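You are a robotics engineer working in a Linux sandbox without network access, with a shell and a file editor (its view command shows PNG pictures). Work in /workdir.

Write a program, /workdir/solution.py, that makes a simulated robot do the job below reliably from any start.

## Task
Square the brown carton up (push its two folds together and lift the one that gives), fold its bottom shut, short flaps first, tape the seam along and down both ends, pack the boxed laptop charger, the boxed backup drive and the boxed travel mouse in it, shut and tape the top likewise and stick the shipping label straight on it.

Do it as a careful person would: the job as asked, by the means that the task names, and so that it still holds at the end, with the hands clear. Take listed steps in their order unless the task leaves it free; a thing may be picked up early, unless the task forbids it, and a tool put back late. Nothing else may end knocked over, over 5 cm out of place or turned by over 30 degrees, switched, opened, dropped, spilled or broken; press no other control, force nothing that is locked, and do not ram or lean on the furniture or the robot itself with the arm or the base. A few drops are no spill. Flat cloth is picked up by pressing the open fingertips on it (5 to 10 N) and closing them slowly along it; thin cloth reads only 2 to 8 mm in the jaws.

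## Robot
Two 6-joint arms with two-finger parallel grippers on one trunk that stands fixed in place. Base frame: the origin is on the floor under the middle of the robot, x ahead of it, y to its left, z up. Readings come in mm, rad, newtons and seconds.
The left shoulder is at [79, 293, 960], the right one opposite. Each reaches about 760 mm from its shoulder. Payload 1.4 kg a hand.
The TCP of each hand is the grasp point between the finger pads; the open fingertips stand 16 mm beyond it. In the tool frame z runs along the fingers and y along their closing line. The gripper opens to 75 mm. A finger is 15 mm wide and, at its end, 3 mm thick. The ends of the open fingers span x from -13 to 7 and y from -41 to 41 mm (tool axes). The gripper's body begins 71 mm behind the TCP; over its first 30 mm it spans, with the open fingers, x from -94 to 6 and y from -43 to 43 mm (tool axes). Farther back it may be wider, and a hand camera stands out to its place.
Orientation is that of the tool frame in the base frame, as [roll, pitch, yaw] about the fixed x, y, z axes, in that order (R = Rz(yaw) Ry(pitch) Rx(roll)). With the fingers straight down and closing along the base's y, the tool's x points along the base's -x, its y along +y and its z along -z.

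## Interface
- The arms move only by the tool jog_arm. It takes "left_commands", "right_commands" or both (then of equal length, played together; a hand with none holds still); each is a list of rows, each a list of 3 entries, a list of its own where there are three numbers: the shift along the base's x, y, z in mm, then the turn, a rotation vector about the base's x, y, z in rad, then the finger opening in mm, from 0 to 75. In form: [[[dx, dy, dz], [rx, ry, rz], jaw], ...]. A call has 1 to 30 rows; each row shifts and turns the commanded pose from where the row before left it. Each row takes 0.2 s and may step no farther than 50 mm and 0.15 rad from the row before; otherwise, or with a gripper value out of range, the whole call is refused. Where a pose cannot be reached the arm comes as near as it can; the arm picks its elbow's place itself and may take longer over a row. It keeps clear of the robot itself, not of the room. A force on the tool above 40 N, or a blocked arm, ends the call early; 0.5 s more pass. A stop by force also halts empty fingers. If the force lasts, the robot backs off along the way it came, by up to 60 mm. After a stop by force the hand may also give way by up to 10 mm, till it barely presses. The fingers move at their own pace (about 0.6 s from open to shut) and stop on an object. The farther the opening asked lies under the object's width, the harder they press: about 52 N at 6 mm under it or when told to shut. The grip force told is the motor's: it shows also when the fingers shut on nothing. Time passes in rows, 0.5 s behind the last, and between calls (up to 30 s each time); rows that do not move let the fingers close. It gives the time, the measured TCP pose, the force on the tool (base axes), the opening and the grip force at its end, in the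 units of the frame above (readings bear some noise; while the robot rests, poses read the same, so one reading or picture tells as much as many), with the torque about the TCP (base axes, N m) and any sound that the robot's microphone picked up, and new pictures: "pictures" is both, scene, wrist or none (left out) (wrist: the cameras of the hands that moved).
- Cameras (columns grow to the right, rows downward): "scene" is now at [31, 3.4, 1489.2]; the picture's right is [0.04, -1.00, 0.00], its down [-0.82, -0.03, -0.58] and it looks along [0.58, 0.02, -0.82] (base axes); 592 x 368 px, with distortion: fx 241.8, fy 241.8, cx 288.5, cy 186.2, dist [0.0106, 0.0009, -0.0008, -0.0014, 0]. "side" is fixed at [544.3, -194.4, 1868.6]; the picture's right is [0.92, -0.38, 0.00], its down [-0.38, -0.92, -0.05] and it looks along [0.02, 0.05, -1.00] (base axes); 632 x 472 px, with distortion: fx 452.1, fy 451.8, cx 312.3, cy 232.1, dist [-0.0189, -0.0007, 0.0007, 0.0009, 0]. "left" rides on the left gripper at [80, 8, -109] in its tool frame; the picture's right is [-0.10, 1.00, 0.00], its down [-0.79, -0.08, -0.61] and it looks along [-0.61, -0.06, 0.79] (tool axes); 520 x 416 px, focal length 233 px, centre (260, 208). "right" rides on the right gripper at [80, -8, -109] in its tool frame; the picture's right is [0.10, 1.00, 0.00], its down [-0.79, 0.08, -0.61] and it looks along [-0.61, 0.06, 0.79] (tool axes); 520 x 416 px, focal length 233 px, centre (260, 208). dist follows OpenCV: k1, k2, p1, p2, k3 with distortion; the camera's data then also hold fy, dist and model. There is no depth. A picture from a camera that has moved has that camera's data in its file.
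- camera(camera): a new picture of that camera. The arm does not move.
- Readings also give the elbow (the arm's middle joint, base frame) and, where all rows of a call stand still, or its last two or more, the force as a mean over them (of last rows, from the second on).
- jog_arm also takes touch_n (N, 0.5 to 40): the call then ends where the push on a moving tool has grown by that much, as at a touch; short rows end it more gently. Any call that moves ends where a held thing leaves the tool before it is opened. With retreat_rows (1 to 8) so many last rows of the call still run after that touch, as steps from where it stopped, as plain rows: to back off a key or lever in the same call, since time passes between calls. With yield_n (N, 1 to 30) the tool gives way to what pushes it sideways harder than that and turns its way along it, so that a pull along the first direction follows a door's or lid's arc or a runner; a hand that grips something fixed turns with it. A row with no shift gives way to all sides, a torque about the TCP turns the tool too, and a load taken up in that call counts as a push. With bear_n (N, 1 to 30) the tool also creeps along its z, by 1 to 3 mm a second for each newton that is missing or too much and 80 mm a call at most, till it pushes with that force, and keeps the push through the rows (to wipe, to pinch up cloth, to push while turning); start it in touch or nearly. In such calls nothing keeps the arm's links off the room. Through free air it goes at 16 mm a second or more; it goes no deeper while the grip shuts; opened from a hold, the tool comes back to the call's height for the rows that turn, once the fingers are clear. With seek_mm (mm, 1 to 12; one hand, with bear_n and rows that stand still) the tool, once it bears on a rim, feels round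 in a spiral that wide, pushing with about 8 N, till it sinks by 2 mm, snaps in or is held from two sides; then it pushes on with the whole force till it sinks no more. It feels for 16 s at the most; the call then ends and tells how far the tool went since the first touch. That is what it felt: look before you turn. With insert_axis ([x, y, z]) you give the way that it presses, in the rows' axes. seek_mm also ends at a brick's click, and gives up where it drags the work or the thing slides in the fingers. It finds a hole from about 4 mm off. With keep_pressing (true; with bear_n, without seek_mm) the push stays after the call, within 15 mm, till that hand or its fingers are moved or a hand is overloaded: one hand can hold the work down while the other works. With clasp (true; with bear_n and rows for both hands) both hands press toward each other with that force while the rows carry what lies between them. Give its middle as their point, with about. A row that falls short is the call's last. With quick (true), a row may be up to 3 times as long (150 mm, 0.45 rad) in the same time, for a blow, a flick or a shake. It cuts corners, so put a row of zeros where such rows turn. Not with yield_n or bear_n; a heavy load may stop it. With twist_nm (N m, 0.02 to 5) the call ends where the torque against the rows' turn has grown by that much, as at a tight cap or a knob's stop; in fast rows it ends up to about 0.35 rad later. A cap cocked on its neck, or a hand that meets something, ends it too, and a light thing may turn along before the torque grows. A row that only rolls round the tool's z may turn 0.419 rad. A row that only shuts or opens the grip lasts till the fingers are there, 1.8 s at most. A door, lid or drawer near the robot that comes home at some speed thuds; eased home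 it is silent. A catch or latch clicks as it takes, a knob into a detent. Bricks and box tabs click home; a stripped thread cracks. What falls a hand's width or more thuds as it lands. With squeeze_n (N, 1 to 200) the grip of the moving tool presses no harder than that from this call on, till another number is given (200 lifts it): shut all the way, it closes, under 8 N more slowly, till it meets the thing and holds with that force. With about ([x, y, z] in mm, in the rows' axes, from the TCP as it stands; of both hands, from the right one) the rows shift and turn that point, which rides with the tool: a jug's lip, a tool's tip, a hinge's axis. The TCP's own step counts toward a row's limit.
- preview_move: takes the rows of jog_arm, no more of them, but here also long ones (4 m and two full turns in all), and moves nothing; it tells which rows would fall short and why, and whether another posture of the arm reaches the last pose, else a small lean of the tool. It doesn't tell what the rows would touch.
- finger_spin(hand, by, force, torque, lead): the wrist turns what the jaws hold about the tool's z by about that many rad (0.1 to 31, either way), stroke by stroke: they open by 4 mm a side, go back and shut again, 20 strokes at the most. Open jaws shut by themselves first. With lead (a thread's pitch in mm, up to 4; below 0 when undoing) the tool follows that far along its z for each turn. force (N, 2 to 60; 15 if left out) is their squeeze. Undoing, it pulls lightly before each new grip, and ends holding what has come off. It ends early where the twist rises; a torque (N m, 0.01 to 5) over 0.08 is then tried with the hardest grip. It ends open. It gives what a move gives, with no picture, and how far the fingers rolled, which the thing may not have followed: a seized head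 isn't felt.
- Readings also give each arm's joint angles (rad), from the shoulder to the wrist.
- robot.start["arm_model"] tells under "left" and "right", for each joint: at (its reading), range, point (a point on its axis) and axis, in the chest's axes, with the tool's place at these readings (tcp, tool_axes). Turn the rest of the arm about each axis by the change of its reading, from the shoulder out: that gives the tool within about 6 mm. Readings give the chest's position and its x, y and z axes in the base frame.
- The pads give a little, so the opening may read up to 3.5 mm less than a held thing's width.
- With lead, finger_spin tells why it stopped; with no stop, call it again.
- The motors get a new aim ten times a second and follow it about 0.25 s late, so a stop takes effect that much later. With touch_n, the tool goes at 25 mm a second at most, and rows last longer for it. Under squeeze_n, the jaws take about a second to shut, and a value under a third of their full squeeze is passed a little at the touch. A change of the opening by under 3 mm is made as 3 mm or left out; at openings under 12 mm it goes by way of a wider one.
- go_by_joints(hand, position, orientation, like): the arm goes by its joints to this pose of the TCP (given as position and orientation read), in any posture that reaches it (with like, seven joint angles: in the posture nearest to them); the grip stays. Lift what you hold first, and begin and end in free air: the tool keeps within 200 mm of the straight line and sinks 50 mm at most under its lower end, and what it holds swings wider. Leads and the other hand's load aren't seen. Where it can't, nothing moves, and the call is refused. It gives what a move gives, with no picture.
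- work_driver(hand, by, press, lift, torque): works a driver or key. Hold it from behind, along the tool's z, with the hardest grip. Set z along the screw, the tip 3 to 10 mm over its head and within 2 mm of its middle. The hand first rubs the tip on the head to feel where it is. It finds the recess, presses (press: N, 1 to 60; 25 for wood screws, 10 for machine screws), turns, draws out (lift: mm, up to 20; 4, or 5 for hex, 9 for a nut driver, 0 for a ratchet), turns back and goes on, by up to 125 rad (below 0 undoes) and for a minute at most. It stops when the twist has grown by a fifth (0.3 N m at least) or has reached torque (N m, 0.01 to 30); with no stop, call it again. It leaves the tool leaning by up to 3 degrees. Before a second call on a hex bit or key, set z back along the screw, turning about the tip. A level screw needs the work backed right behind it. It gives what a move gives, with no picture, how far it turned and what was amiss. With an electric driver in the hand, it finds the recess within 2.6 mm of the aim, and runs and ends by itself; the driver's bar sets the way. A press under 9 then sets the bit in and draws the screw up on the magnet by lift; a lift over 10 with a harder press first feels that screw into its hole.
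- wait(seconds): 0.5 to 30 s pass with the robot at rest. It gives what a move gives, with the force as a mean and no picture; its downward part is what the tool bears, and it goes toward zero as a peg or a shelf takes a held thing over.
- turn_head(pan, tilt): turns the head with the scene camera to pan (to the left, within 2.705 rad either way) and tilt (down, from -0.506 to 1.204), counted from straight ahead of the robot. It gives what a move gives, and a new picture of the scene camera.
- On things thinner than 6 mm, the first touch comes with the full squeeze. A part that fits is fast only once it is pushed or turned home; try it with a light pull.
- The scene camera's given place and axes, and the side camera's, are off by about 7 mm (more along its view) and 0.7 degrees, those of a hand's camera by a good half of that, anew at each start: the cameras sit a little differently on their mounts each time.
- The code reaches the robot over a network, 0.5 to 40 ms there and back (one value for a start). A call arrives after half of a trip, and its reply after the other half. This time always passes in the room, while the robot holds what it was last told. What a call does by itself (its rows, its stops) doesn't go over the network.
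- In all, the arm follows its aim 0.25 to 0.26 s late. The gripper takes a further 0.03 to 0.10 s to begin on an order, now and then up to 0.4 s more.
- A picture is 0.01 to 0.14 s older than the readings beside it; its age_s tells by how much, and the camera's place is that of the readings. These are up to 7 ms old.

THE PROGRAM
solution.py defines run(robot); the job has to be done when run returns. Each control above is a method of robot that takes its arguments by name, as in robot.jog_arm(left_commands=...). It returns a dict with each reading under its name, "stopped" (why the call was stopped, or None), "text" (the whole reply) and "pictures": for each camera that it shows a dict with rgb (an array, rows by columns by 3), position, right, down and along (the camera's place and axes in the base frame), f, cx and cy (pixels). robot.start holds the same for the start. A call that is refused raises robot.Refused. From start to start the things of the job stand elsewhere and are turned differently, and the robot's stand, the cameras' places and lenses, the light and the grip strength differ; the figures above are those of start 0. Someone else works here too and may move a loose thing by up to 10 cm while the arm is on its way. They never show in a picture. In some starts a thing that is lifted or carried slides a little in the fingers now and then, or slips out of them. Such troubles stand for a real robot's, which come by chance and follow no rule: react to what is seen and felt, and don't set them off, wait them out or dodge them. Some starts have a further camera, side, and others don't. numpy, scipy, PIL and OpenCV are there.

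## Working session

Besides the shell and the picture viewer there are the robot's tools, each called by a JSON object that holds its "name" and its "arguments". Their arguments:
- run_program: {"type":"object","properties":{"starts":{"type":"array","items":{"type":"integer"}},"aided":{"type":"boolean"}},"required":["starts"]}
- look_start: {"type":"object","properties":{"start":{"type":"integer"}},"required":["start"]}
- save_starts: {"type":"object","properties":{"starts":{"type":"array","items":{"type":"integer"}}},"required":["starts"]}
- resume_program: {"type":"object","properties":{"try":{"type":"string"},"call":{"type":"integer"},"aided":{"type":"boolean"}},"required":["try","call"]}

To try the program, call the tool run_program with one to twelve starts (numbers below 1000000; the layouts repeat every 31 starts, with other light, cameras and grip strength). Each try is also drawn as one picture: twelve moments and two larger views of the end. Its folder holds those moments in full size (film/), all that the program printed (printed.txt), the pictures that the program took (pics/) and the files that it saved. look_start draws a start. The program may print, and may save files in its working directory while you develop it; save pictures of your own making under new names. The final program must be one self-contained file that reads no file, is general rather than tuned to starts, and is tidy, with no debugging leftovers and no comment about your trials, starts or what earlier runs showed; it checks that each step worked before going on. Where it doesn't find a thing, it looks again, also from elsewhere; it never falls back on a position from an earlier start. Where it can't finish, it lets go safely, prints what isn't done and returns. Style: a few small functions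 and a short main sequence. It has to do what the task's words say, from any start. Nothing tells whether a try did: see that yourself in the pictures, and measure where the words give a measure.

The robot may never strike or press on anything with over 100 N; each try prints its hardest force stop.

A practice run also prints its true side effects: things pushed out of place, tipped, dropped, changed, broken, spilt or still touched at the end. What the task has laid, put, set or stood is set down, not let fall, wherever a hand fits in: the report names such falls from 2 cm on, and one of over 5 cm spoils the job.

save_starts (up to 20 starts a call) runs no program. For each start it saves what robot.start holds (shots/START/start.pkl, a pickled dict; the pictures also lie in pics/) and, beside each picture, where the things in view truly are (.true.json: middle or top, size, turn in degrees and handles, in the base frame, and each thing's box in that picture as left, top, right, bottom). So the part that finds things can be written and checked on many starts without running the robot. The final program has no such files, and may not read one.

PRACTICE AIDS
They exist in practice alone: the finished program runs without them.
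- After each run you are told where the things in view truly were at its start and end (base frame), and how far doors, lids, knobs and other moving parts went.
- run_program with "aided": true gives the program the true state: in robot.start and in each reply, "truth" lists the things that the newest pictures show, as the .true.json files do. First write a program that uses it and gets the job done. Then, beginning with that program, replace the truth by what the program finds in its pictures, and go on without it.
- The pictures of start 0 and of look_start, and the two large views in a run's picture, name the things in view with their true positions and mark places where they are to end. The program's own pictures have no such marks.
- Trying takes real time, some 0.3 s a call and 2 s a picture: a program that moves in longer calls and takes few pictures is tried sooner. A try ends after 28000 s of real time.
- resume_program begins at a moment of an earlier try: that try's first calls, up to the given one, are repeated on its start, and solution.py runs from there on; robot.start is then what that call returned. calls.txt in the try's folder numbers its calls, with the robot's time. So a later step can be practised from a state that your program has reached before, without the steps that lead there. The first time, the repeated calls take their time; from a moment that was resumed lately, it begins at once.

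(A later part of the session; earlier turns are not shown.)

```bash
cd /workdir; ls; wc -l src/*.py; ls runs | tail -15
```

```text
__pycache__
backup
build
pics
runs
shots
solution.py
src
start0
tools
v
   156 src/10_base.py
   342 src/20_sight.py
   110 src/30_things.py
   199 src/40_arms.py
   157 src/45_plan.py
   222 src/50_survey.py
   175 src/60_gun.py
    80 src/61_slide.py
   161 src/62_square.py
   293 src/64_flaps.py
   206 src/66_tape.py
    69 src/68_turn.py
   110 src/70_pack.py
    97 src/72_label.py
    29 src/90_main.py
  2406 total
150_start63
151_start63
152_start63
153_start63
154_start63
155_start68
155_start69
155_start70
155_start71
155_start72
155_start73
155_start74
155_start75
155_start76
155_start77
```

```bash
cd /workdir; cat src/72_label.py; cat src/90_main.py
```

```text
# ---------------------------------------------------------------- the label

LABEL_LONG, LABEL_WIDE, FEEDER_TOP, OFF_SEAM = 114.0, 76.0, 75.0, 18.0


def label_aim(point, heading, slope, grasp, jaw=None, along=2.0):
    """The hand on the end of a label that points along a heading and down; a place along the label is at point."""
    return Aim(point, reaching(heading, slope) @ grasp, jaw, at=along * grasp[2])


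def peel_path(bot, grasp):
    origin, _, v = placed(bot.belief['feeder'])
    end, heading = origin - LABEL_LONG / 2 * v + FEEDER_TOP * Z, heading_of(v)
    return [label_aim(end + out * v + up * Z, heading, 20, grasp, jaw) for out, up, jaw in
            ((-56, 20, 30), (0, 0, 30), (-20, 6, 0), (-80, 46, 0), (-90, 110, 0))]


def on_top(bot, along, across, up=0.0):
    """A point over the shut carton, measured from the middle of the label's place."""
    origin, u, v = placed(bot.belief['carton'])
    return origin + along * u + (OFF_SEAM + across) * v + (UPRIGHT + BOARD / 2 + up) * Z


def lay_path(bot, grasp):
    """Aims that touch the label's free end down, and then draw the open fingers off it."""
    heading = bot.belief['carton'][2] - 180
    return [label_aim(on_top(bot, back - LABEL_LONG / 2, 0, up), heading, slope, grasp, jaw, LABEL_LONG + 2)
            for back, up, slope, jaw in ((0, 50, 25, 0), (0, 8, 25, 0), (0, 0, 15, 0), (40, 8, 15, 12), (70, 50, 25, 12))]


def label_grasp(bot):
    grasps = [turn(Z, roll) @ turn(Y, lean) for lean in (0, 12, -12, 24, -24, 36, -36) for roll in (90, -90)]
    walls = obstacles(bot, touched=['feeder', 'carton'])
    aims = choose(bot, 'left', (peel_path(bot, grasp) + lay_path(bot, grasp) for grasp in grasps), [walls], enough=12)
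    return reaching(bot.belief['feeder'][2] + 90, 20).T @ aims[0].tool


def take_label(bot):
    """Pinch the end of the label that overhangs the feeder, and draw it off; gives the grasp."""
    go(bot, 'right', REST)
    look_at(bot, 'left', on_bench(bot.belief['feeder'], FEEDER_TOP))
    confirm(bot, 'feeder', 'left')
    grasp = label_grasp(bot)
    go(bot, 'left', peel_path(bot, grasp)[0])
    glance(bot, ['scene', 'left'], 'feeder', [3, 3, 2])
    aims = peel_path(bot, grasp)
    lead = bot.arrive('left', aims[1])
    bot.show('at label', 'left')
    bot.grip('left', 0)
    bot.move(5, left=aims[2]._replace(point=aims[2].point + lead))
    bot.move(8, left=aims[3:])
    outline = list(product((-LABEL_WIDE / 2, LABEL_WIDE / 2), (-10, 10), np.linspace(0, LABEL_LONG, 4)))
    bot.loads['left'] = Load(bulk=np.array(outline)[:, [1, 0, 2]] @ grasp)
    bot.show('label')
    return grasp


def dab(bot, aim):
    bot.move(15, hold=0, right=[aim._replace(point=aim.point + up * Z) for up in (10, 3)])
    bot.move(right=aim._replace(force=-12 * Z))
    bot.move(hold=0, right=aim._replace(point=aim.point + 10 * Z))


def stick_label(bot, grasp):
    """Lay the label along the seam, pin its free end, let go, and press it on all over."""
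    go(bot, 'left', lay_path(bot, grasp)[0])
    glance(bot, CAMERAS, 'carton', [4, 4, 2, 0.3, 1, 1, 1, 1])
    aims, along = lay_path(bot, grasp), level(bot.belief['carton'][2])
    pin = choose(bot, 'right', ([Aim(on_top(bot, -38, 0, up), tool, 0) for up in (45, 12, 0)] for tool in TOOLS
                                if tool[2, 2] < -0.7 and -0.2 < along @ tool[:, 2] < 0.3),
                 [obstacles(bot, touched=['carton'])], aims[2:3], 20)
    bot.move(10, left=aims[1])
    bot.arrive('left', aims[2], 8)
    bot.loads['left'] = Load()
    go(bot, 'right', pin[0])
    bot.move(8, right=pin[1:])
    bot.move(right=bot.shifted('right', force=-8 * Z))
    bot.show('pinned', 'left')
    bot.grip('left', 12)
    bot.move(8, left=aims[3:])
    bot.show('laid', 'left')
    go(bot, 'left', REST)
    bot.move(right=pin[0])
    spots = [(place, across) for place in (-19, 0, 19) for across in (0, 14, 28, -14, -28)]
    aims = choose(bot, 'right', ([Aim(on_top(bot, *spot), tool, 54) for spot in spots]
                                 for tool in straddling(along, (80, 70, 60))), [obstacles(bot, ['carton'])])
    go(bot, 'right', aims[0]._replace(point=aims[0].point + 45 * Z))
    for aim in aims:
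        dab(bot, aim)
    withdraw(bot, 'right')
    go(bot, 'right', REST)


def label_carton(bot):
    stick_label(bot, persist(bot, 'feeder', ['left'], take_label))


# ---------------------------------------------------------------- the job

STEPS = [('find the things', survey),
         ('square the carton up', square_up),
         ('stand it bottom up', stand_tube),
         ('fold the short bottom flaps', shut_short_flaps),
         ('fold the long bottom flaps', shut_long_flaps),
         ('tape the bottom', tape_seam),
         ('turn the carton over', turn_over),
         ('pack it', pack_all),
         ('fold the short top flaps', shut_short_flaps),
         ('fold the long top flaps', shut_long_flaps),
         ('tape the top', tape_seam),
         ('stick the label on', label_carton),
         ('put the tape gun back', lambda bot: persist(bot, 'gun', ['right'], return_gun))]


def run(robot):
    bot = Bot(robot)
    for done, (_, step) in enumerate(STEPS):
        try:
            step(bot)
        except Trouble as trouble:
            for hand in HANDS:
                succeeds(let_go, bot, hand)
            print(f'Stopped: {trouble}. Not done:', ', '.join(words for words, _ in STEPS[done:]))
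            return
```

```bash
cd /workdir; cat src/40_arms.py src/45_plan.py
```

```text
# ---------------------------------------------------------------- moving the arms

Aim = namedtuple('Aim', 'point tool jaw force at', defaults=(None, ZERO, TIP))
Aim.__doc__ = 'The tool point at goes to point and exerts force there; jaw None leaves the grip.'
Load = namedtuple('Load', 'weight middle bulk', defaults=(0.0, ZERO, ZERO[None]))
Load.__doc__ = 'What a hand holds: its weight, its middle and points that outline it, in the tool frame.'
GIVE, GENTLY = np.r_[[0.28] * 3, [0.03] * 3], {'touch_n': 14}
REST = np.array([0.0, -0.3, 1.35, 0.55, 1.57, 0.0])


def tcp_of(aim):
    return aim.point - aim.tool @ aim.at


def aim_of(hand, joints):
    points, tool, _ = forward(hand, joints)
    return Aim(points[-1] + tool @ TIP, tool)


def backed(aim, distance, jaw=None):
    return aim._replace(point=aim.point - distance * aim.tool[:, 2], jaw=jaw)


def between(a, b, share):
    start = tcp_of(a) + a.tool @ b.at
    return Aim(start + share * (b.point - start), rot(share * rotvec(b.tool @ a.tool.T)) @ a.tool,
               b.jaw, a.force + share * (b.force - a.force), b.at)


class Bot:
    """The robot, with its arms' errors taken out as far as the pictures have shown them."""

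    def __init__(self, robot):
        self.robot, self.reply, self.rested, self.belief = robot, robot.start, None, Belief()
        self.belief.set('scene', 0, HEAD_SIGMA)
        self.mounts, self.sent, self.aims, self.bench_colours = {}, {}, {}, {}
        self.jaws, self.heard, self.homes, self.edge = dict.fromkeys(HANDS, 75.0), [], {}, None
        self.loads, self.adrift, self.fixtures = dict.fromkeys(HANDS, Load()), set(), []
        for hand in HANDS:
            self.belief.set(hand, 0, ARM_SIGMA)
            self.take_up(hand)
            self.aims[hand] = self.where(hand)
            (tcp, tool), (eye, axes) = self.sent[hand], camera_pose(robot.start['pictures'][hand])
            self.mounts[hand] = tool.T @ (eye - tcp), tool.T @ axes

    def take_up(self, hand):
        """Note that the hand's commanded pose is now the measured one."""
        self.sent[hand] = (np.array(self.reply[hand + '_position'], float),
                           Rotation.from_euler('xyz', self.reply[hand + '_orientation']).as_matrix())

    def anchor(self, hand):
        """Command the hand's present goal anew as an absolute pose; it has to be in free air."""
        tcp, tool = self.sent[hand]
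        with suppress(self.robot.Refused):
            self.reply = self.robot.go_by_joints(
                hand=hand, position=tcp.tolist(), orientation=Rotation.from_matrix(tool).as_euler('xyz').tolist(),
                like=list(self.reply[hand + '_joint angles']))
            self.adrift.discard(hand)

    def readings(self, hand):
        return np.delete(self.reply[hand + '_joint angles'], 2)

    def joints(self, hand):
        """The joint readings, less what the links give under load."""
        return self.readings(hand) - GIVE * (inverse(hand, *self.sent[hand])[0] - self.readings(hand))

    def where(self, hand, at=TIP):
        points, tool, _ = true_arm(hand, self.joints(hand), self.belief[hand])
        return Aim(points[-1] + tool @ at, tool, at=at)

    def gap(self, hand):
        return self.reply[hand + '_finger_gap']

    def force(self, hand):
        return np.array(self.reply.get(hand + '_mean force', self.reply[hand + '_contact_force']))

    def shifted(self, hand, shift=ZERO, **changes):
        return self.aims[hand]._replace(point=self.aims[hand].point + shift, **{'jaw': None, **changes})

    def command(self, hand, aim):
        """The joint command that brings the true tool to the aim, bearing its force and load."""
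        errors = self.belief[hand]
        joints = inverse(hand, tcp_of(aim) - errors[6:9], aim.tool)[0]
        points, _, axes = forward(hand, joints)
        weight, middle, _ = self.loads[hand]
        moments = (np.cross(aim.point - points[:6], aim.force)
                   + np.cross(tcp_of(aim) + aim.tool @ middle - points[:6], weight * Z))
        bearing = (1 + GIVE) * (axes * moments).sum(1) / STIFFNESS
        return joints - errors[:6] - droop(hand, joints) + bearing

    def move(self, speed=25, swing=0.11, hold=1, options={}, **paths):
        """Move the named hands in step, on straight lines through an aim or a list of aims."""
        paths = {hand: path if isinstance(path, list) else [path] for hand, path in paths.items()}
        stages = []
        for goals in zip(*paths.values()):
            legs = [(hand, self.aims[hand], goal) for hand, goal in zip(paths, goals)]
            count = int(max(max(np.linalg.norm(b.point - between(a, b, 0).point) / speed,
                                np.linalg.norm(rotvec(b.tool @ a.tool.T)) / swing,
                                np.linalg.norm(b.force - a.force) / 4) for _, a, b in legs) + 0.999) or 1
            stages += [{hand: (self.command(hand, between(a, b, (k + 1) / count)), b.jaw) for hand, a, b in legs}
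                       for k in range(count)]
            self.aims.update(zip(paths, goals))
        self.play(stages, hold, **options)

    def arrive(self, hand, aim, speed=10):
        """Move to an aim, and lead the command on by what the joints' friction has left; gives that lead."""
        self.move(speed, options=GENTLY, **{hand: aim})
        lead = np.clip(0.8 * (aim.point - self.where(hand, aim.at).point), -8, 8)
        if np.linalg.norm(lead) > 2:
            self.move(options=GENTLY, **{hand: self.shifted(hand, lead)})
        return lead

    def follow(self, hand, aims):
        """Push through some aims, leading the command on where the hand lags sideways; gives its last miss."""
        lead = ZERO
        for aim in aims:
            self.move(10, **{hand: aim._replace(point=aim.point + lead)})
            miss = self.where(hand, aim.at).point - aim.point
            lead = np.clip(lead - 0.6 * miss * [1, 1, 0], -12, 12)
        return miss

    def travel(self, hold=1, **goals):
        """Move the named hands through free air by their joints, to aims or joint angles."""
        legs = {}
        for hand, goal in goals.items():
            goal = goal if isinstance(goal, Aim) else aim_of(hand, goal)
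            legs[hand] = inverse(hand, *self.sent[hand])[0], self.command(hand, goal), goal.jaw
            self.aims[hand] = goal
        count = int(max(abs(b - a) @ [9, 6, 6, 5, 5, 4] for a, b, _ in legs.values()) * 0.8) + 2
        shares = (1 - np.cos(np.pi * np.arange(1, count + 1) / count)) / 4 + np.arange(1, count + 1) / count / 2
        self.play([{hand: (a + share * (b - a), jaw) for hand, (a, b, jaw) in legs.items()} for share in shares], hold)

    def grip(self, hand, jaw, squeeze=200):
        self.move(hold=3 if squeeze == 200 else 7, options={'squeeze_n': squeeze}, **{hand: self.shifted(hand, jaw=jaw)})
        return self.gap(hand)

    def rows_to(self, stage):
        """The rows that lead each hand on to a joint command and an opening."""
        changes = {}
        for hand, (joints, jaw) in stage.items():
            points, tool, _ = forward(hand, np.clip(joints, JOINT_MIN + 0.005, JOINT_MAX - 0.005))
            changes[hand] = points[-1] - self.sent[hand][0], rotvec(tool @ self.sent[hand][1].T)
            self.sent[hand] = points[-1], tool
            self.jaws[hand] = self.jaws[hand] if jaw is None else float(jaw)
        parts = int(max(max(np.linalg.norm(shift) / 49, np.linalg.norm(spin) / 0.147)
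                        for shift, spin in changes.values())) + 1
        return [{hand: [(shift / parts).tolist(), (spin / parts).tolist(), self.jaws[hand]]
                 for hand, (shift, spin) in changes.items()}] * parts

    def play(self, stages, hold, **options):
        """Send stages of joint commands.

        A call that is cut short is a trouble, unless open jaws only lost touch or a pose was just out of reach.
        """
        rows = [(k, row) for k, stage in enumerate(stages + stages[-1:] * hold) for row in self.rows_to(stage)]
        for first in range(0, len(rows), 30):
            commands = {hand + '_commands': [row[hand] for _, row in rows[first:first + 30]] for hand in stages[0]}
            self.reply = self.robot.jog_arm(pictures='none', **options, **commands)
            stop, text = self.reply['stopped'], self.reply['text']
            self.heard += re.findall(r'\w+', ' '.join(re.findall(r'heard: (.*)', text)))
            if not stop and 'out of reach' not in text:
                continue
            halted = HANDS if stop else stages[0]
            for hand in halted:
                self.take_up(hand)
            self.adrift.update(() if stop else halted)
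            lost = re.search(r'row (\d+) \((\w+) hand\): the held thing left', stop or '')
            short = re.search(r'row (\d+): [^;]*; short by ([\d.]+) mm', text)
            if lost and self.jaws[lost[2]] > 0:
                self.note('harmless', stop)
                kept = {hand: (self.command(hand, self.aims[hand]), None) for hand in halted}
                done = min(rows[first + int(lost[1]) - 1][0], len(stages) - 1)
                return self.play([kept | stage for stage in stages[done:]], hold, **options)
            if short and not stop and float(short[2]) < 25:
                self.note('SHORT', short[0])
                left = stages[rows[first + int(short[1]) - 1][0] + 1:]
                return left and self.play(left, hold, **options)
            self.aims |= {hand: self.where(hand) for hand in halted}
            if lost:
                self.loads[lost[2]], self.jaws[lost[2]] = Load(), 15.0
            raise Trouble(stop or 'a pose is out of reach')

    def snap(self, camera):
        """A view from a camera, once the soft joints have come to rest."""
        if self.reply is not self.rested:
            self.reply = self.rested = self.robot.wait(seconds=0.8)
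        picture = self.robot.camera(camera=camera)['pictures'][camera]
        if camera == 'scene':
            view = View(camera, picture)
        else:
            view = View(camera, picture, self.joints(camera), self.mounts[camera])
        view.place(self.belief)
        for hand in set(HANDS) - {camera}:
            view.hide(balls(hand, self.where(hand), self.gap(hand))[0], RADII)
        if camera in self.bench_colours:
            view.classify(self.bench_colours[camera])
        return view


# ---------------------------------------------------------------- keeping clear

HAND_BALLS = np.array(
    [[x, side * y, 16 - 87 * t, 3 + 2 * t, side] for t in np.linspace(0.15, 1, 6) for side in (1, -1)
     for x in np.linspace(-9 - 81 * t, 3, 2 + int(4 * t)) for y in {2 + 3 * t, min(27 * t, 20)}]
    + [[x, y, z, 10, 0] for x in range(-84, 0, 20) for y in (-33, 0, 33) for z in (-81, -93)]
    + [[x, y, -72, 2, 0] for x in (-93, 5) for y in range(-42, 43, 21)]
    + [[x, 58 * side, -88, 10, -side] for x in (-84, -60) for side in (1, -1)]
    + [[-44, 0, z, 31, 0] for z in (-115, -140, -166)]
    + [[x, 0, -126, 6, 0] for x in range(0, 61, 15)] + [[86, 0, -124, 17, 0]], float)
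RADII = np.r_[HAND_BALLS[:, 3], [28] * 2, [38, 42], [36] * 12]
BERTHS = np.r_[np.maximum(HAND_BALLS[:, 3] + 4, 1.65 * HAND_BALLS[:, 3] - 1), 36, 36, 50, 46, 46, 46, 50, 56, 70, 90, 112,
               112, 90, 80, 80, 80]
FROM_TIP = np.r_[np.clip((TIP[2] - HAND_BALLS[:, 2]) / 100, 0.15, 1), [1] * 16]
FURNITURE = [(Z[None], BENCH, True), (-Y[None], -ROOM_LEFT, False),
             (*faces(slab('dark', np.array([40, 0, 770]), 138 * X, 448 * Y, 96 * Z)), False),
             (*faces(slab('dark', np.array([10, 0, 860]), 70 * X, 70 * Y, 700 * Z)), False)]


def balls(hand, aim, jaw):
    """Centres of balls that fill the hand and the arm, and the room to the joints' limits."""
    joints, room = inverse(hand, tcp_of(aim), aim.tool)
    points, _, axes = forward(hand, joints)
    local = HAND_BALLS[:, :3] + HAND_BALLS[:, 4:] * jaw / 2 * Y
    motor = points[4] + 0.19 * (points[3] - points[4]) + np.outer([52, 76], SIDE[hand] * axes[4])
    return np.vstack([tcp_of(aim) + local @ aim.tool.T, motor, np.linspace(points[4], points[3], 2),
                      np.linspace(points[3], points[2], 7), np.linspace(points[2], points[1], 5)]), room


def obstacles(bot, ignore=(), touched=()):
    """The faces of the things' solids, and whether the fingertips are meant to touch them."""
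    return bot.fixtures + [(*faces(solid), name in touched) for name in bot.belief.shapes if name not in ('mat', *ignore)
                           for solid in bot.belief.solids(name)]


def gap_round(centres, walls, other):
    """The least clearance of an arm's balls from obstacles and from the other arm's balls."""
    gaps = []
    for normals, offsets, touched in walls + FURNITURE:
        gap = (centres @ normals.T - offsets).max(1) - RADII
        gaps.append((gap + 2) / FROM_TIP if touched else gap)
    if other is not None:
        gaps.append((cdist(centres, other[0]) - BERTHS).min(1) - BERTHS)
    return np.min(gaps)


def ease(hand, aim, jaw, walls, other=None):
    """How freely the hand stands there: the least of its clearance (mm) and its joints' room."""
    centres, room = balls(hand, aim, jaw)
    return min(2 * room, gap_round(centres, walls, other))


def clearance(points, walls):
    return min((points @ normals.T - offsets).max(1).min() for normals, offsets, _ in walls)


def edge_points(solids):
    return np.vstack([row for solid in solids for row in np.linspace(solid.corners, np.roll(solid.corners, 1, 0), 9)])


def other_hand(hand):
    return HANDS[hand == 'left']


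def best_of(options, scores, enough=np.inf):
    """The option whose least score is the highest, or the first that has enough; and that score."""
    best, highest = None, -np.inf
    for option in options:
        least = enough
        for score in scores(option):
            least = min(least, score)
            if least <= highest:
                break
        else:
            best, highest = option, least
        if highest >= enough:
            break
    return best, highest


def choose(bot, hand, plans, scenes, beside=(None,), enough=25, needed=-8, spare=0):
    """The plan (a list of aims) whose tightest aim is the easiest; earlier plans win ties.

    scenes are the obstacles, and beside the other hand's aims, at each step of a plan. spare is reach kept in hand.
    """
    mate, farther = other_hand(hand), spare * X - bot.belief[hand][6:9]
    others = [aim and balls(mate, aim, bot.jaws[mate] if aim.jaw is None else aim.jaw) for aim in beside]

    def eases(plan):
        jaw = bot.jaws[hand]
        yield from (2 * inverse(hand, tcp_of(aim) + farther, aim.tool)[1] for aim in plan)
        for aim, walls, other in zip(plan, cycle(scenes), cycle(others)):
            jaw = jaw if aim.jaw is None else aim.jaw
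            yield ease(hand, aim, jaw, walls, other)
    best, least = best_of(plans, eases, enough)
    bot.note('ease', hand, round(least), describe(best[0].tool))
    if least < needed:
        raise NoRoom(f'the {hand} hand finds no room')
    return best


TOOLS = [reaching(heading, slope, roll) for slope in (60, 70, 50, 80, 40, 30, 20)
         for heading in range(-140, 141, 20) for roll in range(-180, 180, 30)]


def ways_between(hand, start, end):
    """Lists of joint angles to pass between two postures, the shortest first."""
    def above(joints):
        points, tool, _ = forward(hand, joints)
        lifted = [inverse(hand, points[-1] + up * Z - back * tool[:, 2], tool)[0]
                  for up, back in ((80, 0), (50, 60), (150, 30), (0, 60))]
        return [[], *([np.clip(q, JOINT_MIN + 0.1, JOINT_MAX - 0.1)] for q in lifted)]
    middles = [[], [(start + end) / 2 + [0, -0.3, -0.1, 0.2, 0, 0]], [(start + end) / 4 + REST / 2], [REST],
               [np.r_[q[0], REST[1:3], q[3:]] for q in (start, end)]]
    return sorted((a + b + c for a, b, c in product(above(start), middles, above(end))), key=len)


def go(bot, hand, goal):
    """Travel through free air to an aim or to joint angles, by the simplest way that is clear."""
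    goal = goal if isinstance(goal, Aim) else aim_of(hand, goal)
    start, end = bot.joints(hand), inverse(hand, tcp_of(goal), goal.tool)[0]
    walls, mate, jaw = obstacles(bot), other_hand(hand), bot.jaws[hand] if goal.jaw is None else goal.jaw
    other = balls(mate, bot.where(mate), bot.jaws[mate])

    def free(joints):
        aim = aim_of(hand, joints)
        return min(gap_round(balls(hand, aim, jaw)[0], walls, other),
                   clearance(tcp_of(aim) + bot.loads[hand].bulk @ aim.tool.T, walls + FURNITURE))
    ends = [(joints, free(joints)) for joints in (start, end)]

    @cache
    def spare(a, b):
        stops = np.linspace(a, b, int(abs(np.subtract(a, b)) @ JOINT_SWEEP / 25) + 3)[1:]
        return min(free(q) - min(20, *(gap + abs(q - there) @ JOINT_SWEEP / 12 for there, gap in ends)) for q in stops)

    def spares(way):
        stops = [tuple(q) for q in (start, *way, end)]
        return map(spare, stops, stops[1:])
    best, least = best_of(ways_between(hand, start, end), spares, -2)
    if least < -2: bot.note('way', hand, len(best), round(least), [round(gap) for _, gap in ends])  # DEV
    for joints in best:
        bot.travel(hold=0, **{hand: joints})
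    bot.travel(**{hand: goal})
    if hand in bot.adrift or np.linalg.norm(bot.where(hand, goal.at).point - goal.point) > 14:
        bot.note('ANCHOR', hand, bot.where(hand, goal.at).point - goal.point)
        bot.anchor(hand)


def pointing_at(hand, target, distance):
    """Aims from which the hand's camera has the target in the free half of its picture."""
    straight = heading_of(target - shoulder(hand))
    for slope in (55, 45, 65, 35, 80):
        for heading in straight - SIDE[hand] * np.array([25, 10, 40, -5]):
            tool = reaching(heading, slope)
            yield [Aim(target - tool @ [10, 0, distance], tool, 75)]
```

```bash
cd /workdir; cat src/50_survey.py; cat solution.py | tail -30; cat tools/sol
```

```text
# ---------------------------------------------------------------- finding things

LOOKOUTS = {
    'left': [[-0.03, 0.17, 2.35, -0.34, 1.0, -1.58], [0.64, 0.64, 1.41, 0.59, 0.81, -1.64],
             [0.65, 1.04, 0.84, 0.46, 1.23, 0.03], [1.21, 0.63, 1.3, 1.11, 2.16, -1.3],
             [0.98, 1.06, 0.77, 0.91, 2.31, -1.88], [1.0, 1.0, 0.81, 1.01, 2.31, 1.01],
             [0.66, 0.42, 1.81, 0.23, 1.72, 1.69], [0.4, -0.5, 2.54, 0.35, 1.58, 0.11],
             [0.03, 0.64, 1.8, 1.19, 0.57, 1.04]],
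    'right': [[0.24, 0.37, 1.76, 0.7, 1.55, 0.54], [0.57, 1.12, 0.78, 1.3, 0.82, 0.99],
              [0.09, 0.38, 1.93, 0.4, 0.84, 1.42], [0.79, 0.51, 1.96, -0.41, 2.04, 1.45],
              [-0.49, -0.04, 2.5, -0.18, 1.44, 0.9], [-0.36, -0.24, 2.64, 0.09, 0.91, -0.82],
              [0.2, 0.77, 1.14, 1.11, 0.85, -1.86], [-0.37, 0.2, 1.89, 1.07, 1.54, -1.78],
              [0.94, 0.85, 1.26, 0.44, 2.17, -1.37]]}


def look_around(bot):
    """Pictures from the head, and from each hand in postures that span its joints."""
    bot.travel(left=REST, right=REST)
    views = [bot.snap('scene')]
    for hand in HANDS:
        for joints in LOOKOUTS[hand]:
            bot.travel(**{hand: np.array(joints)})
            views.append(bot.snap(hand))
        bot.travel(**{hand: REST})
    return views


ROUGHLY = (40, 28, 20, 14)
SOUGHT = {
    'mat': ([mat_shape], range(-45, 45, 3)),
    'carton': ([flat_shape], range(-150, 30, 3)),
    'gun': ([gun_shape, overturned_shape, on_edge_shape], range(-180, 180, 6)),
    'feeder': ([feeder_shape], range(-174, 0, 6)),
    **{name: ([partial(item_shape, name)], range(0, 180, 6)) for name in ITEMS}}


def taken_places(bot, name):
    """Where an item is not sought: at the gun and the carton, whose tape has an item's colour."""
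    return [(bot.belief[other], radius) for other, radius in (('gun', 70), ('carton', 120))
            if name in ITEMS and other in bot.belief.slots]


def likeliest(bot, views, name):
    """The shape, pose and score with which a thing shows best."""
    shapes, turns = SOUGHT[name]
    return max(((shape, *search(views, shape, turns, taken=taken_places(bot, name))) for shape in shapes),
               key=lambda found: found[2])


def find(bot, views, name, least=0.33):
    """Search the pictures for a thing, and believe it to be where it shows best; tells whether it does show."""
    shape, pose, score = likeliest(bot, views, name)
    bot.note('find', name, pose, round(score, 2), SOUGHT[name][0].index(shape))
    if score > least:
        bot.belief.set(name, pose, [10, 10, 6], shape)
    return score > least


def pin_down(bot, views, name):
    """Believe a thing to have the shape and pose whose outline fits the pictures best; tells whether any does fit."""
    (_, pose, score), trials = likeliest(bot, views, name), []
    for shape in SOUGHT[name][0]:
        belief = deepcopy(bot.belief)
        belief.set(name, pose, [15, 15, 12], shape)
        refine(belief, views, ROUGHLY, [name], rough=True)
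        trials.append((refine(belief, views, (14, 9, 6, 4), ['mat', name])[name], belief))
    fit, belief = max(trials, key=lambda trial: trial[0])
    bot.note('pin', name, round(fit, 2), round(score, 2), belief[name], SOUGHT[name][0].index(belief.shapes[name]))
    if score > (0.1 if fit > 0.45 else 0.33):
        bot.belief = belief
    return bot.belief is belief


def front_edge(view):
    """The inward normal and the offset of the bench's front edge."""
    grid = bench_grid(0, 5)[18:80, 80:210]
    votes = sum(view.sample(view.masks[colour], grid) for colour in ('bench', 'mat', 'card')).ravel() - 0.5
    options = []
    for heading in range(-60, 61):
        depths = grid.reshape(-1, 3) @ level(heading)
        order = np.argsort(-depths)
        sums = np.cumsum(votes[order])
        options.append((sums.max(), heading, depths[order][sums.argmax()]))
    _, heading, offset = max(options)
    return level(heading), offset + 9


def inboard(bot, pose, margin):
    """The pose, moved ahead if need be to lie a margin behind the bench's edge."""
    normal, offset = bot.edge
    return pose + max(0, offset + margin - on_bench(pose) @ normal) / normal[0] * X


def survey(bot):
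    views = look_around(bot)
    for camera in CAMERAS:
        bot.bench_colours[camera] = np.median([v.bench_colour() for v in views if v.camera == camera], 0)
    for view in views:
        view.classify(bot.bench_colours[view.camera])
    if not any([find(bot, views[:1], name, 0.1) for name in ('mat', 'carton')]):
        raise Trouble('the bench is not in sight')
    refine(bot.belief, views, (32, 24, 16, 10, 6), rough=True)
    missing = [name for name in SOUGHT if name not in bot.belief.slots and not find(bot, views, name)]
    refine(bot.belief, views, (12, 8, 6, 4, 4))
    bot.edge = front_edge(views[0])
    bot.note('edge', round(heading_of(bot.edge[0])), round(bot.edge[1]), 'errs', bot.errs())
    for name in missing:
        seek(bot, name)
    bot.fixtures = [(*faces(leaflet_space(bot.belief, bot.edge[0])), False)]


def seek(bot, name, hands=HANDS):
    """Look for a loose thing from the head, and from the free hands: where it seems to be, then all over the bench."""
    near = on_bench(bot.belief[name] if name in bot.belief.slots else bot.where(hands[0]).point)
    places, visited = [near] + [on_bench(place) for place in ((480, -500), (480, -170), (480, 160), (300, -600))], []
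    for hand in hands:
        go(bot, hand, REST)
        bot.anchor(hand)
    views = [bot.snap('scene')]
    while len(visited) < 7:
        _, pose, score = likeliest(bot, views, name)
        spots = [spot for spot in [on_bench(pose)] * int(score > 0.15) + places
                 if all(np.linalg.norm(spot - other) > 60 for other in visited)]
        if not spots:
            break
        visited.append(spots[0])
        hand = min(hands, key=lambda hand: np.linalg.norm(spots[0] - shoulder(hand)))
        if succeeds(look_at, bot, hand, spots[0], 5):
            views.append(bot.snap(hand))
            go(bot, hand, REST)
        if pin_down(bot, views, name):
            return
    raise Trouble(f'the {name} is not to be found')


def look_at(bot, hand, target, needed=-8):
    plans = pointing_at(hand, target, 260)
    go(bot, hand, choose(bot, hand, plans, [obstacles(bot)], [bot.where(other_hand(hand))], needed=needed)[0])


def refit(bot, views, name, reaches, names=None, least=0.13):
    """Fit a thing to some views, roughly first if only some things count; if it then shows badly, search for it."""
    pose, before = bot.belief[name], deepcopy(bot.belief)
    if names:
        refine(bot.belief, views, ROUGHLY, [name], rough=True)
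    if refine(bot.belief, views, reaches, names)[name] > least:
        return

    def hull(place):
        solids = before.shapes[name](np.r_[place, pose[3:]])
        corners = np.vstack([solid.corners for solid in solids])
        return [Solid(solids[0].colour, np.vstack([corners, corners * [1, 1, 0] + BENCH * Z]))]
    for view in views:
        view.place(before)
    bot.belief = deepcopy(before)
    bot.belief.mean[before.slots[name][:3]] = search(views, hull, pose[2] + np.arange(-60, 61, 4))[0]
    bot.belief.loosen(name, np.pad([15, 15, 8], (0, len(pose) - 3)))
    bot.note('RELOCATE', pose, bot.belief[name])
    refine(bot.belief, views, ROUGHLY, [name], rough=True)
    if refine(bot.belief, views, reaches, names)[name] < 0.3:
        bot.belief = before


def watch_carton(bot, slack):
    """Look at the carton from the head and from both hands."""
    bot.belief.loosen('carton', slack)
    for hand in HANDS:
        go(bot, hand, REST)
    views = [bot.snap('scene')]
    for hand in HANDS:
        look_at(bot, hand, on_bench(bot.belief['carton'], 90))
    refit(bot, views + [bot.snap(hand) for hand in HANDS], 'carton', (10, 6, 4, 4), ['mat', 'carton'], 0.28)


def glance(bot, cameras, name, slack, reaches=(16, 10, 6, 4)):
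    """Correct the belief about a thing that may have moved by about slack, by pictures from where the hands are."""
    bot.belief.loosen(name, slack)
    refit(bot, [bot.snap(camera) for camera in cameras], name, reaches)


def confirm(bot, name, hand):
    """Make sure that a loose thing is still where it was, and correct the belief."""
    views, before = [bot.snap(camera) for camera in ('scene', hand)], bot.belief[name]
    pose, score = search(views, bot.belief.shapes[name], SOUGHT[name][1], before, taken_places(bot, name))
    bot.note('confirm', name, round(score, 2), before, pose)
    if score < 0.25 or np.hypot(*(pose - before)[:2]) > 18 or abs(wrap(pose[2] - before[2], 180)) > 14:
        raise Trouble(f'the {name} has been moved')
    bot.belief.loosen(name, [4, 4, 3])
    refine(bot.belief, views, (14, 9, 6, 4))


def let_go(bot, hand):
    """Lower what the hand holds till it rests, open the fingers, and draw back."""
    bot.aims[hand] = bot.where(hand)
    if bot.loads[hand].weight and bot.gap(hand) > 8:
        for _ in range(40):
            if (not succeeds(partial(bot.move, 5, options=GENTLY, **{hand: bot.shifted(hand, -15 * Z)}))
                    or bot.where(hand).point[2] > bot.aims[hand].point[2] + 14):
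                break
    bot.loads[hand], bot.aims[hand] = Load(), bot.where(hand)
    if bot.aims[hand].point[2] < BENCH + 300:
        succeeds(bot.grip, hand, min(75, bot.gap(hand) + 15))
        succeeds(partial(bot.move, 15, **{hand: slid_off(bot.shifted(hand, 15 * Z))}))


def recover(bot, name, hands):
    for hand in hands:
        let_go(bot, hand)
    seek(bot, name, hands)


def persist(bot, name, hands, step, *arguments, tries=4):
    """Do a step with a loose thing; after a trouble let go, look for the thing, and try again."""
    for _ in range(tries - 1):
        try:
            return step(bot, *arguments)
        except Trouble as trouble:
            bot.note('RETRY', name, trouble)
            recover(bot, name, hands)
    return step(bot, *arguments)
import sys; sys.path.insert(0,'/workdir/tools')
from kit import *
@guard
def run(b):
    steps(b)
#!/bin/bash
# tools/sol < body  -> solution.py
cd /workdir; { echo "import sys; sys.path.insert(0,'/workdir/tools')"; echo "from kit import *"; echo "@guard"; echo "def run(b):"; sed 's/^/    /'; } > solution.py; python3 tools/build.py; python3 -m py_compile solution.py build/job.py
```

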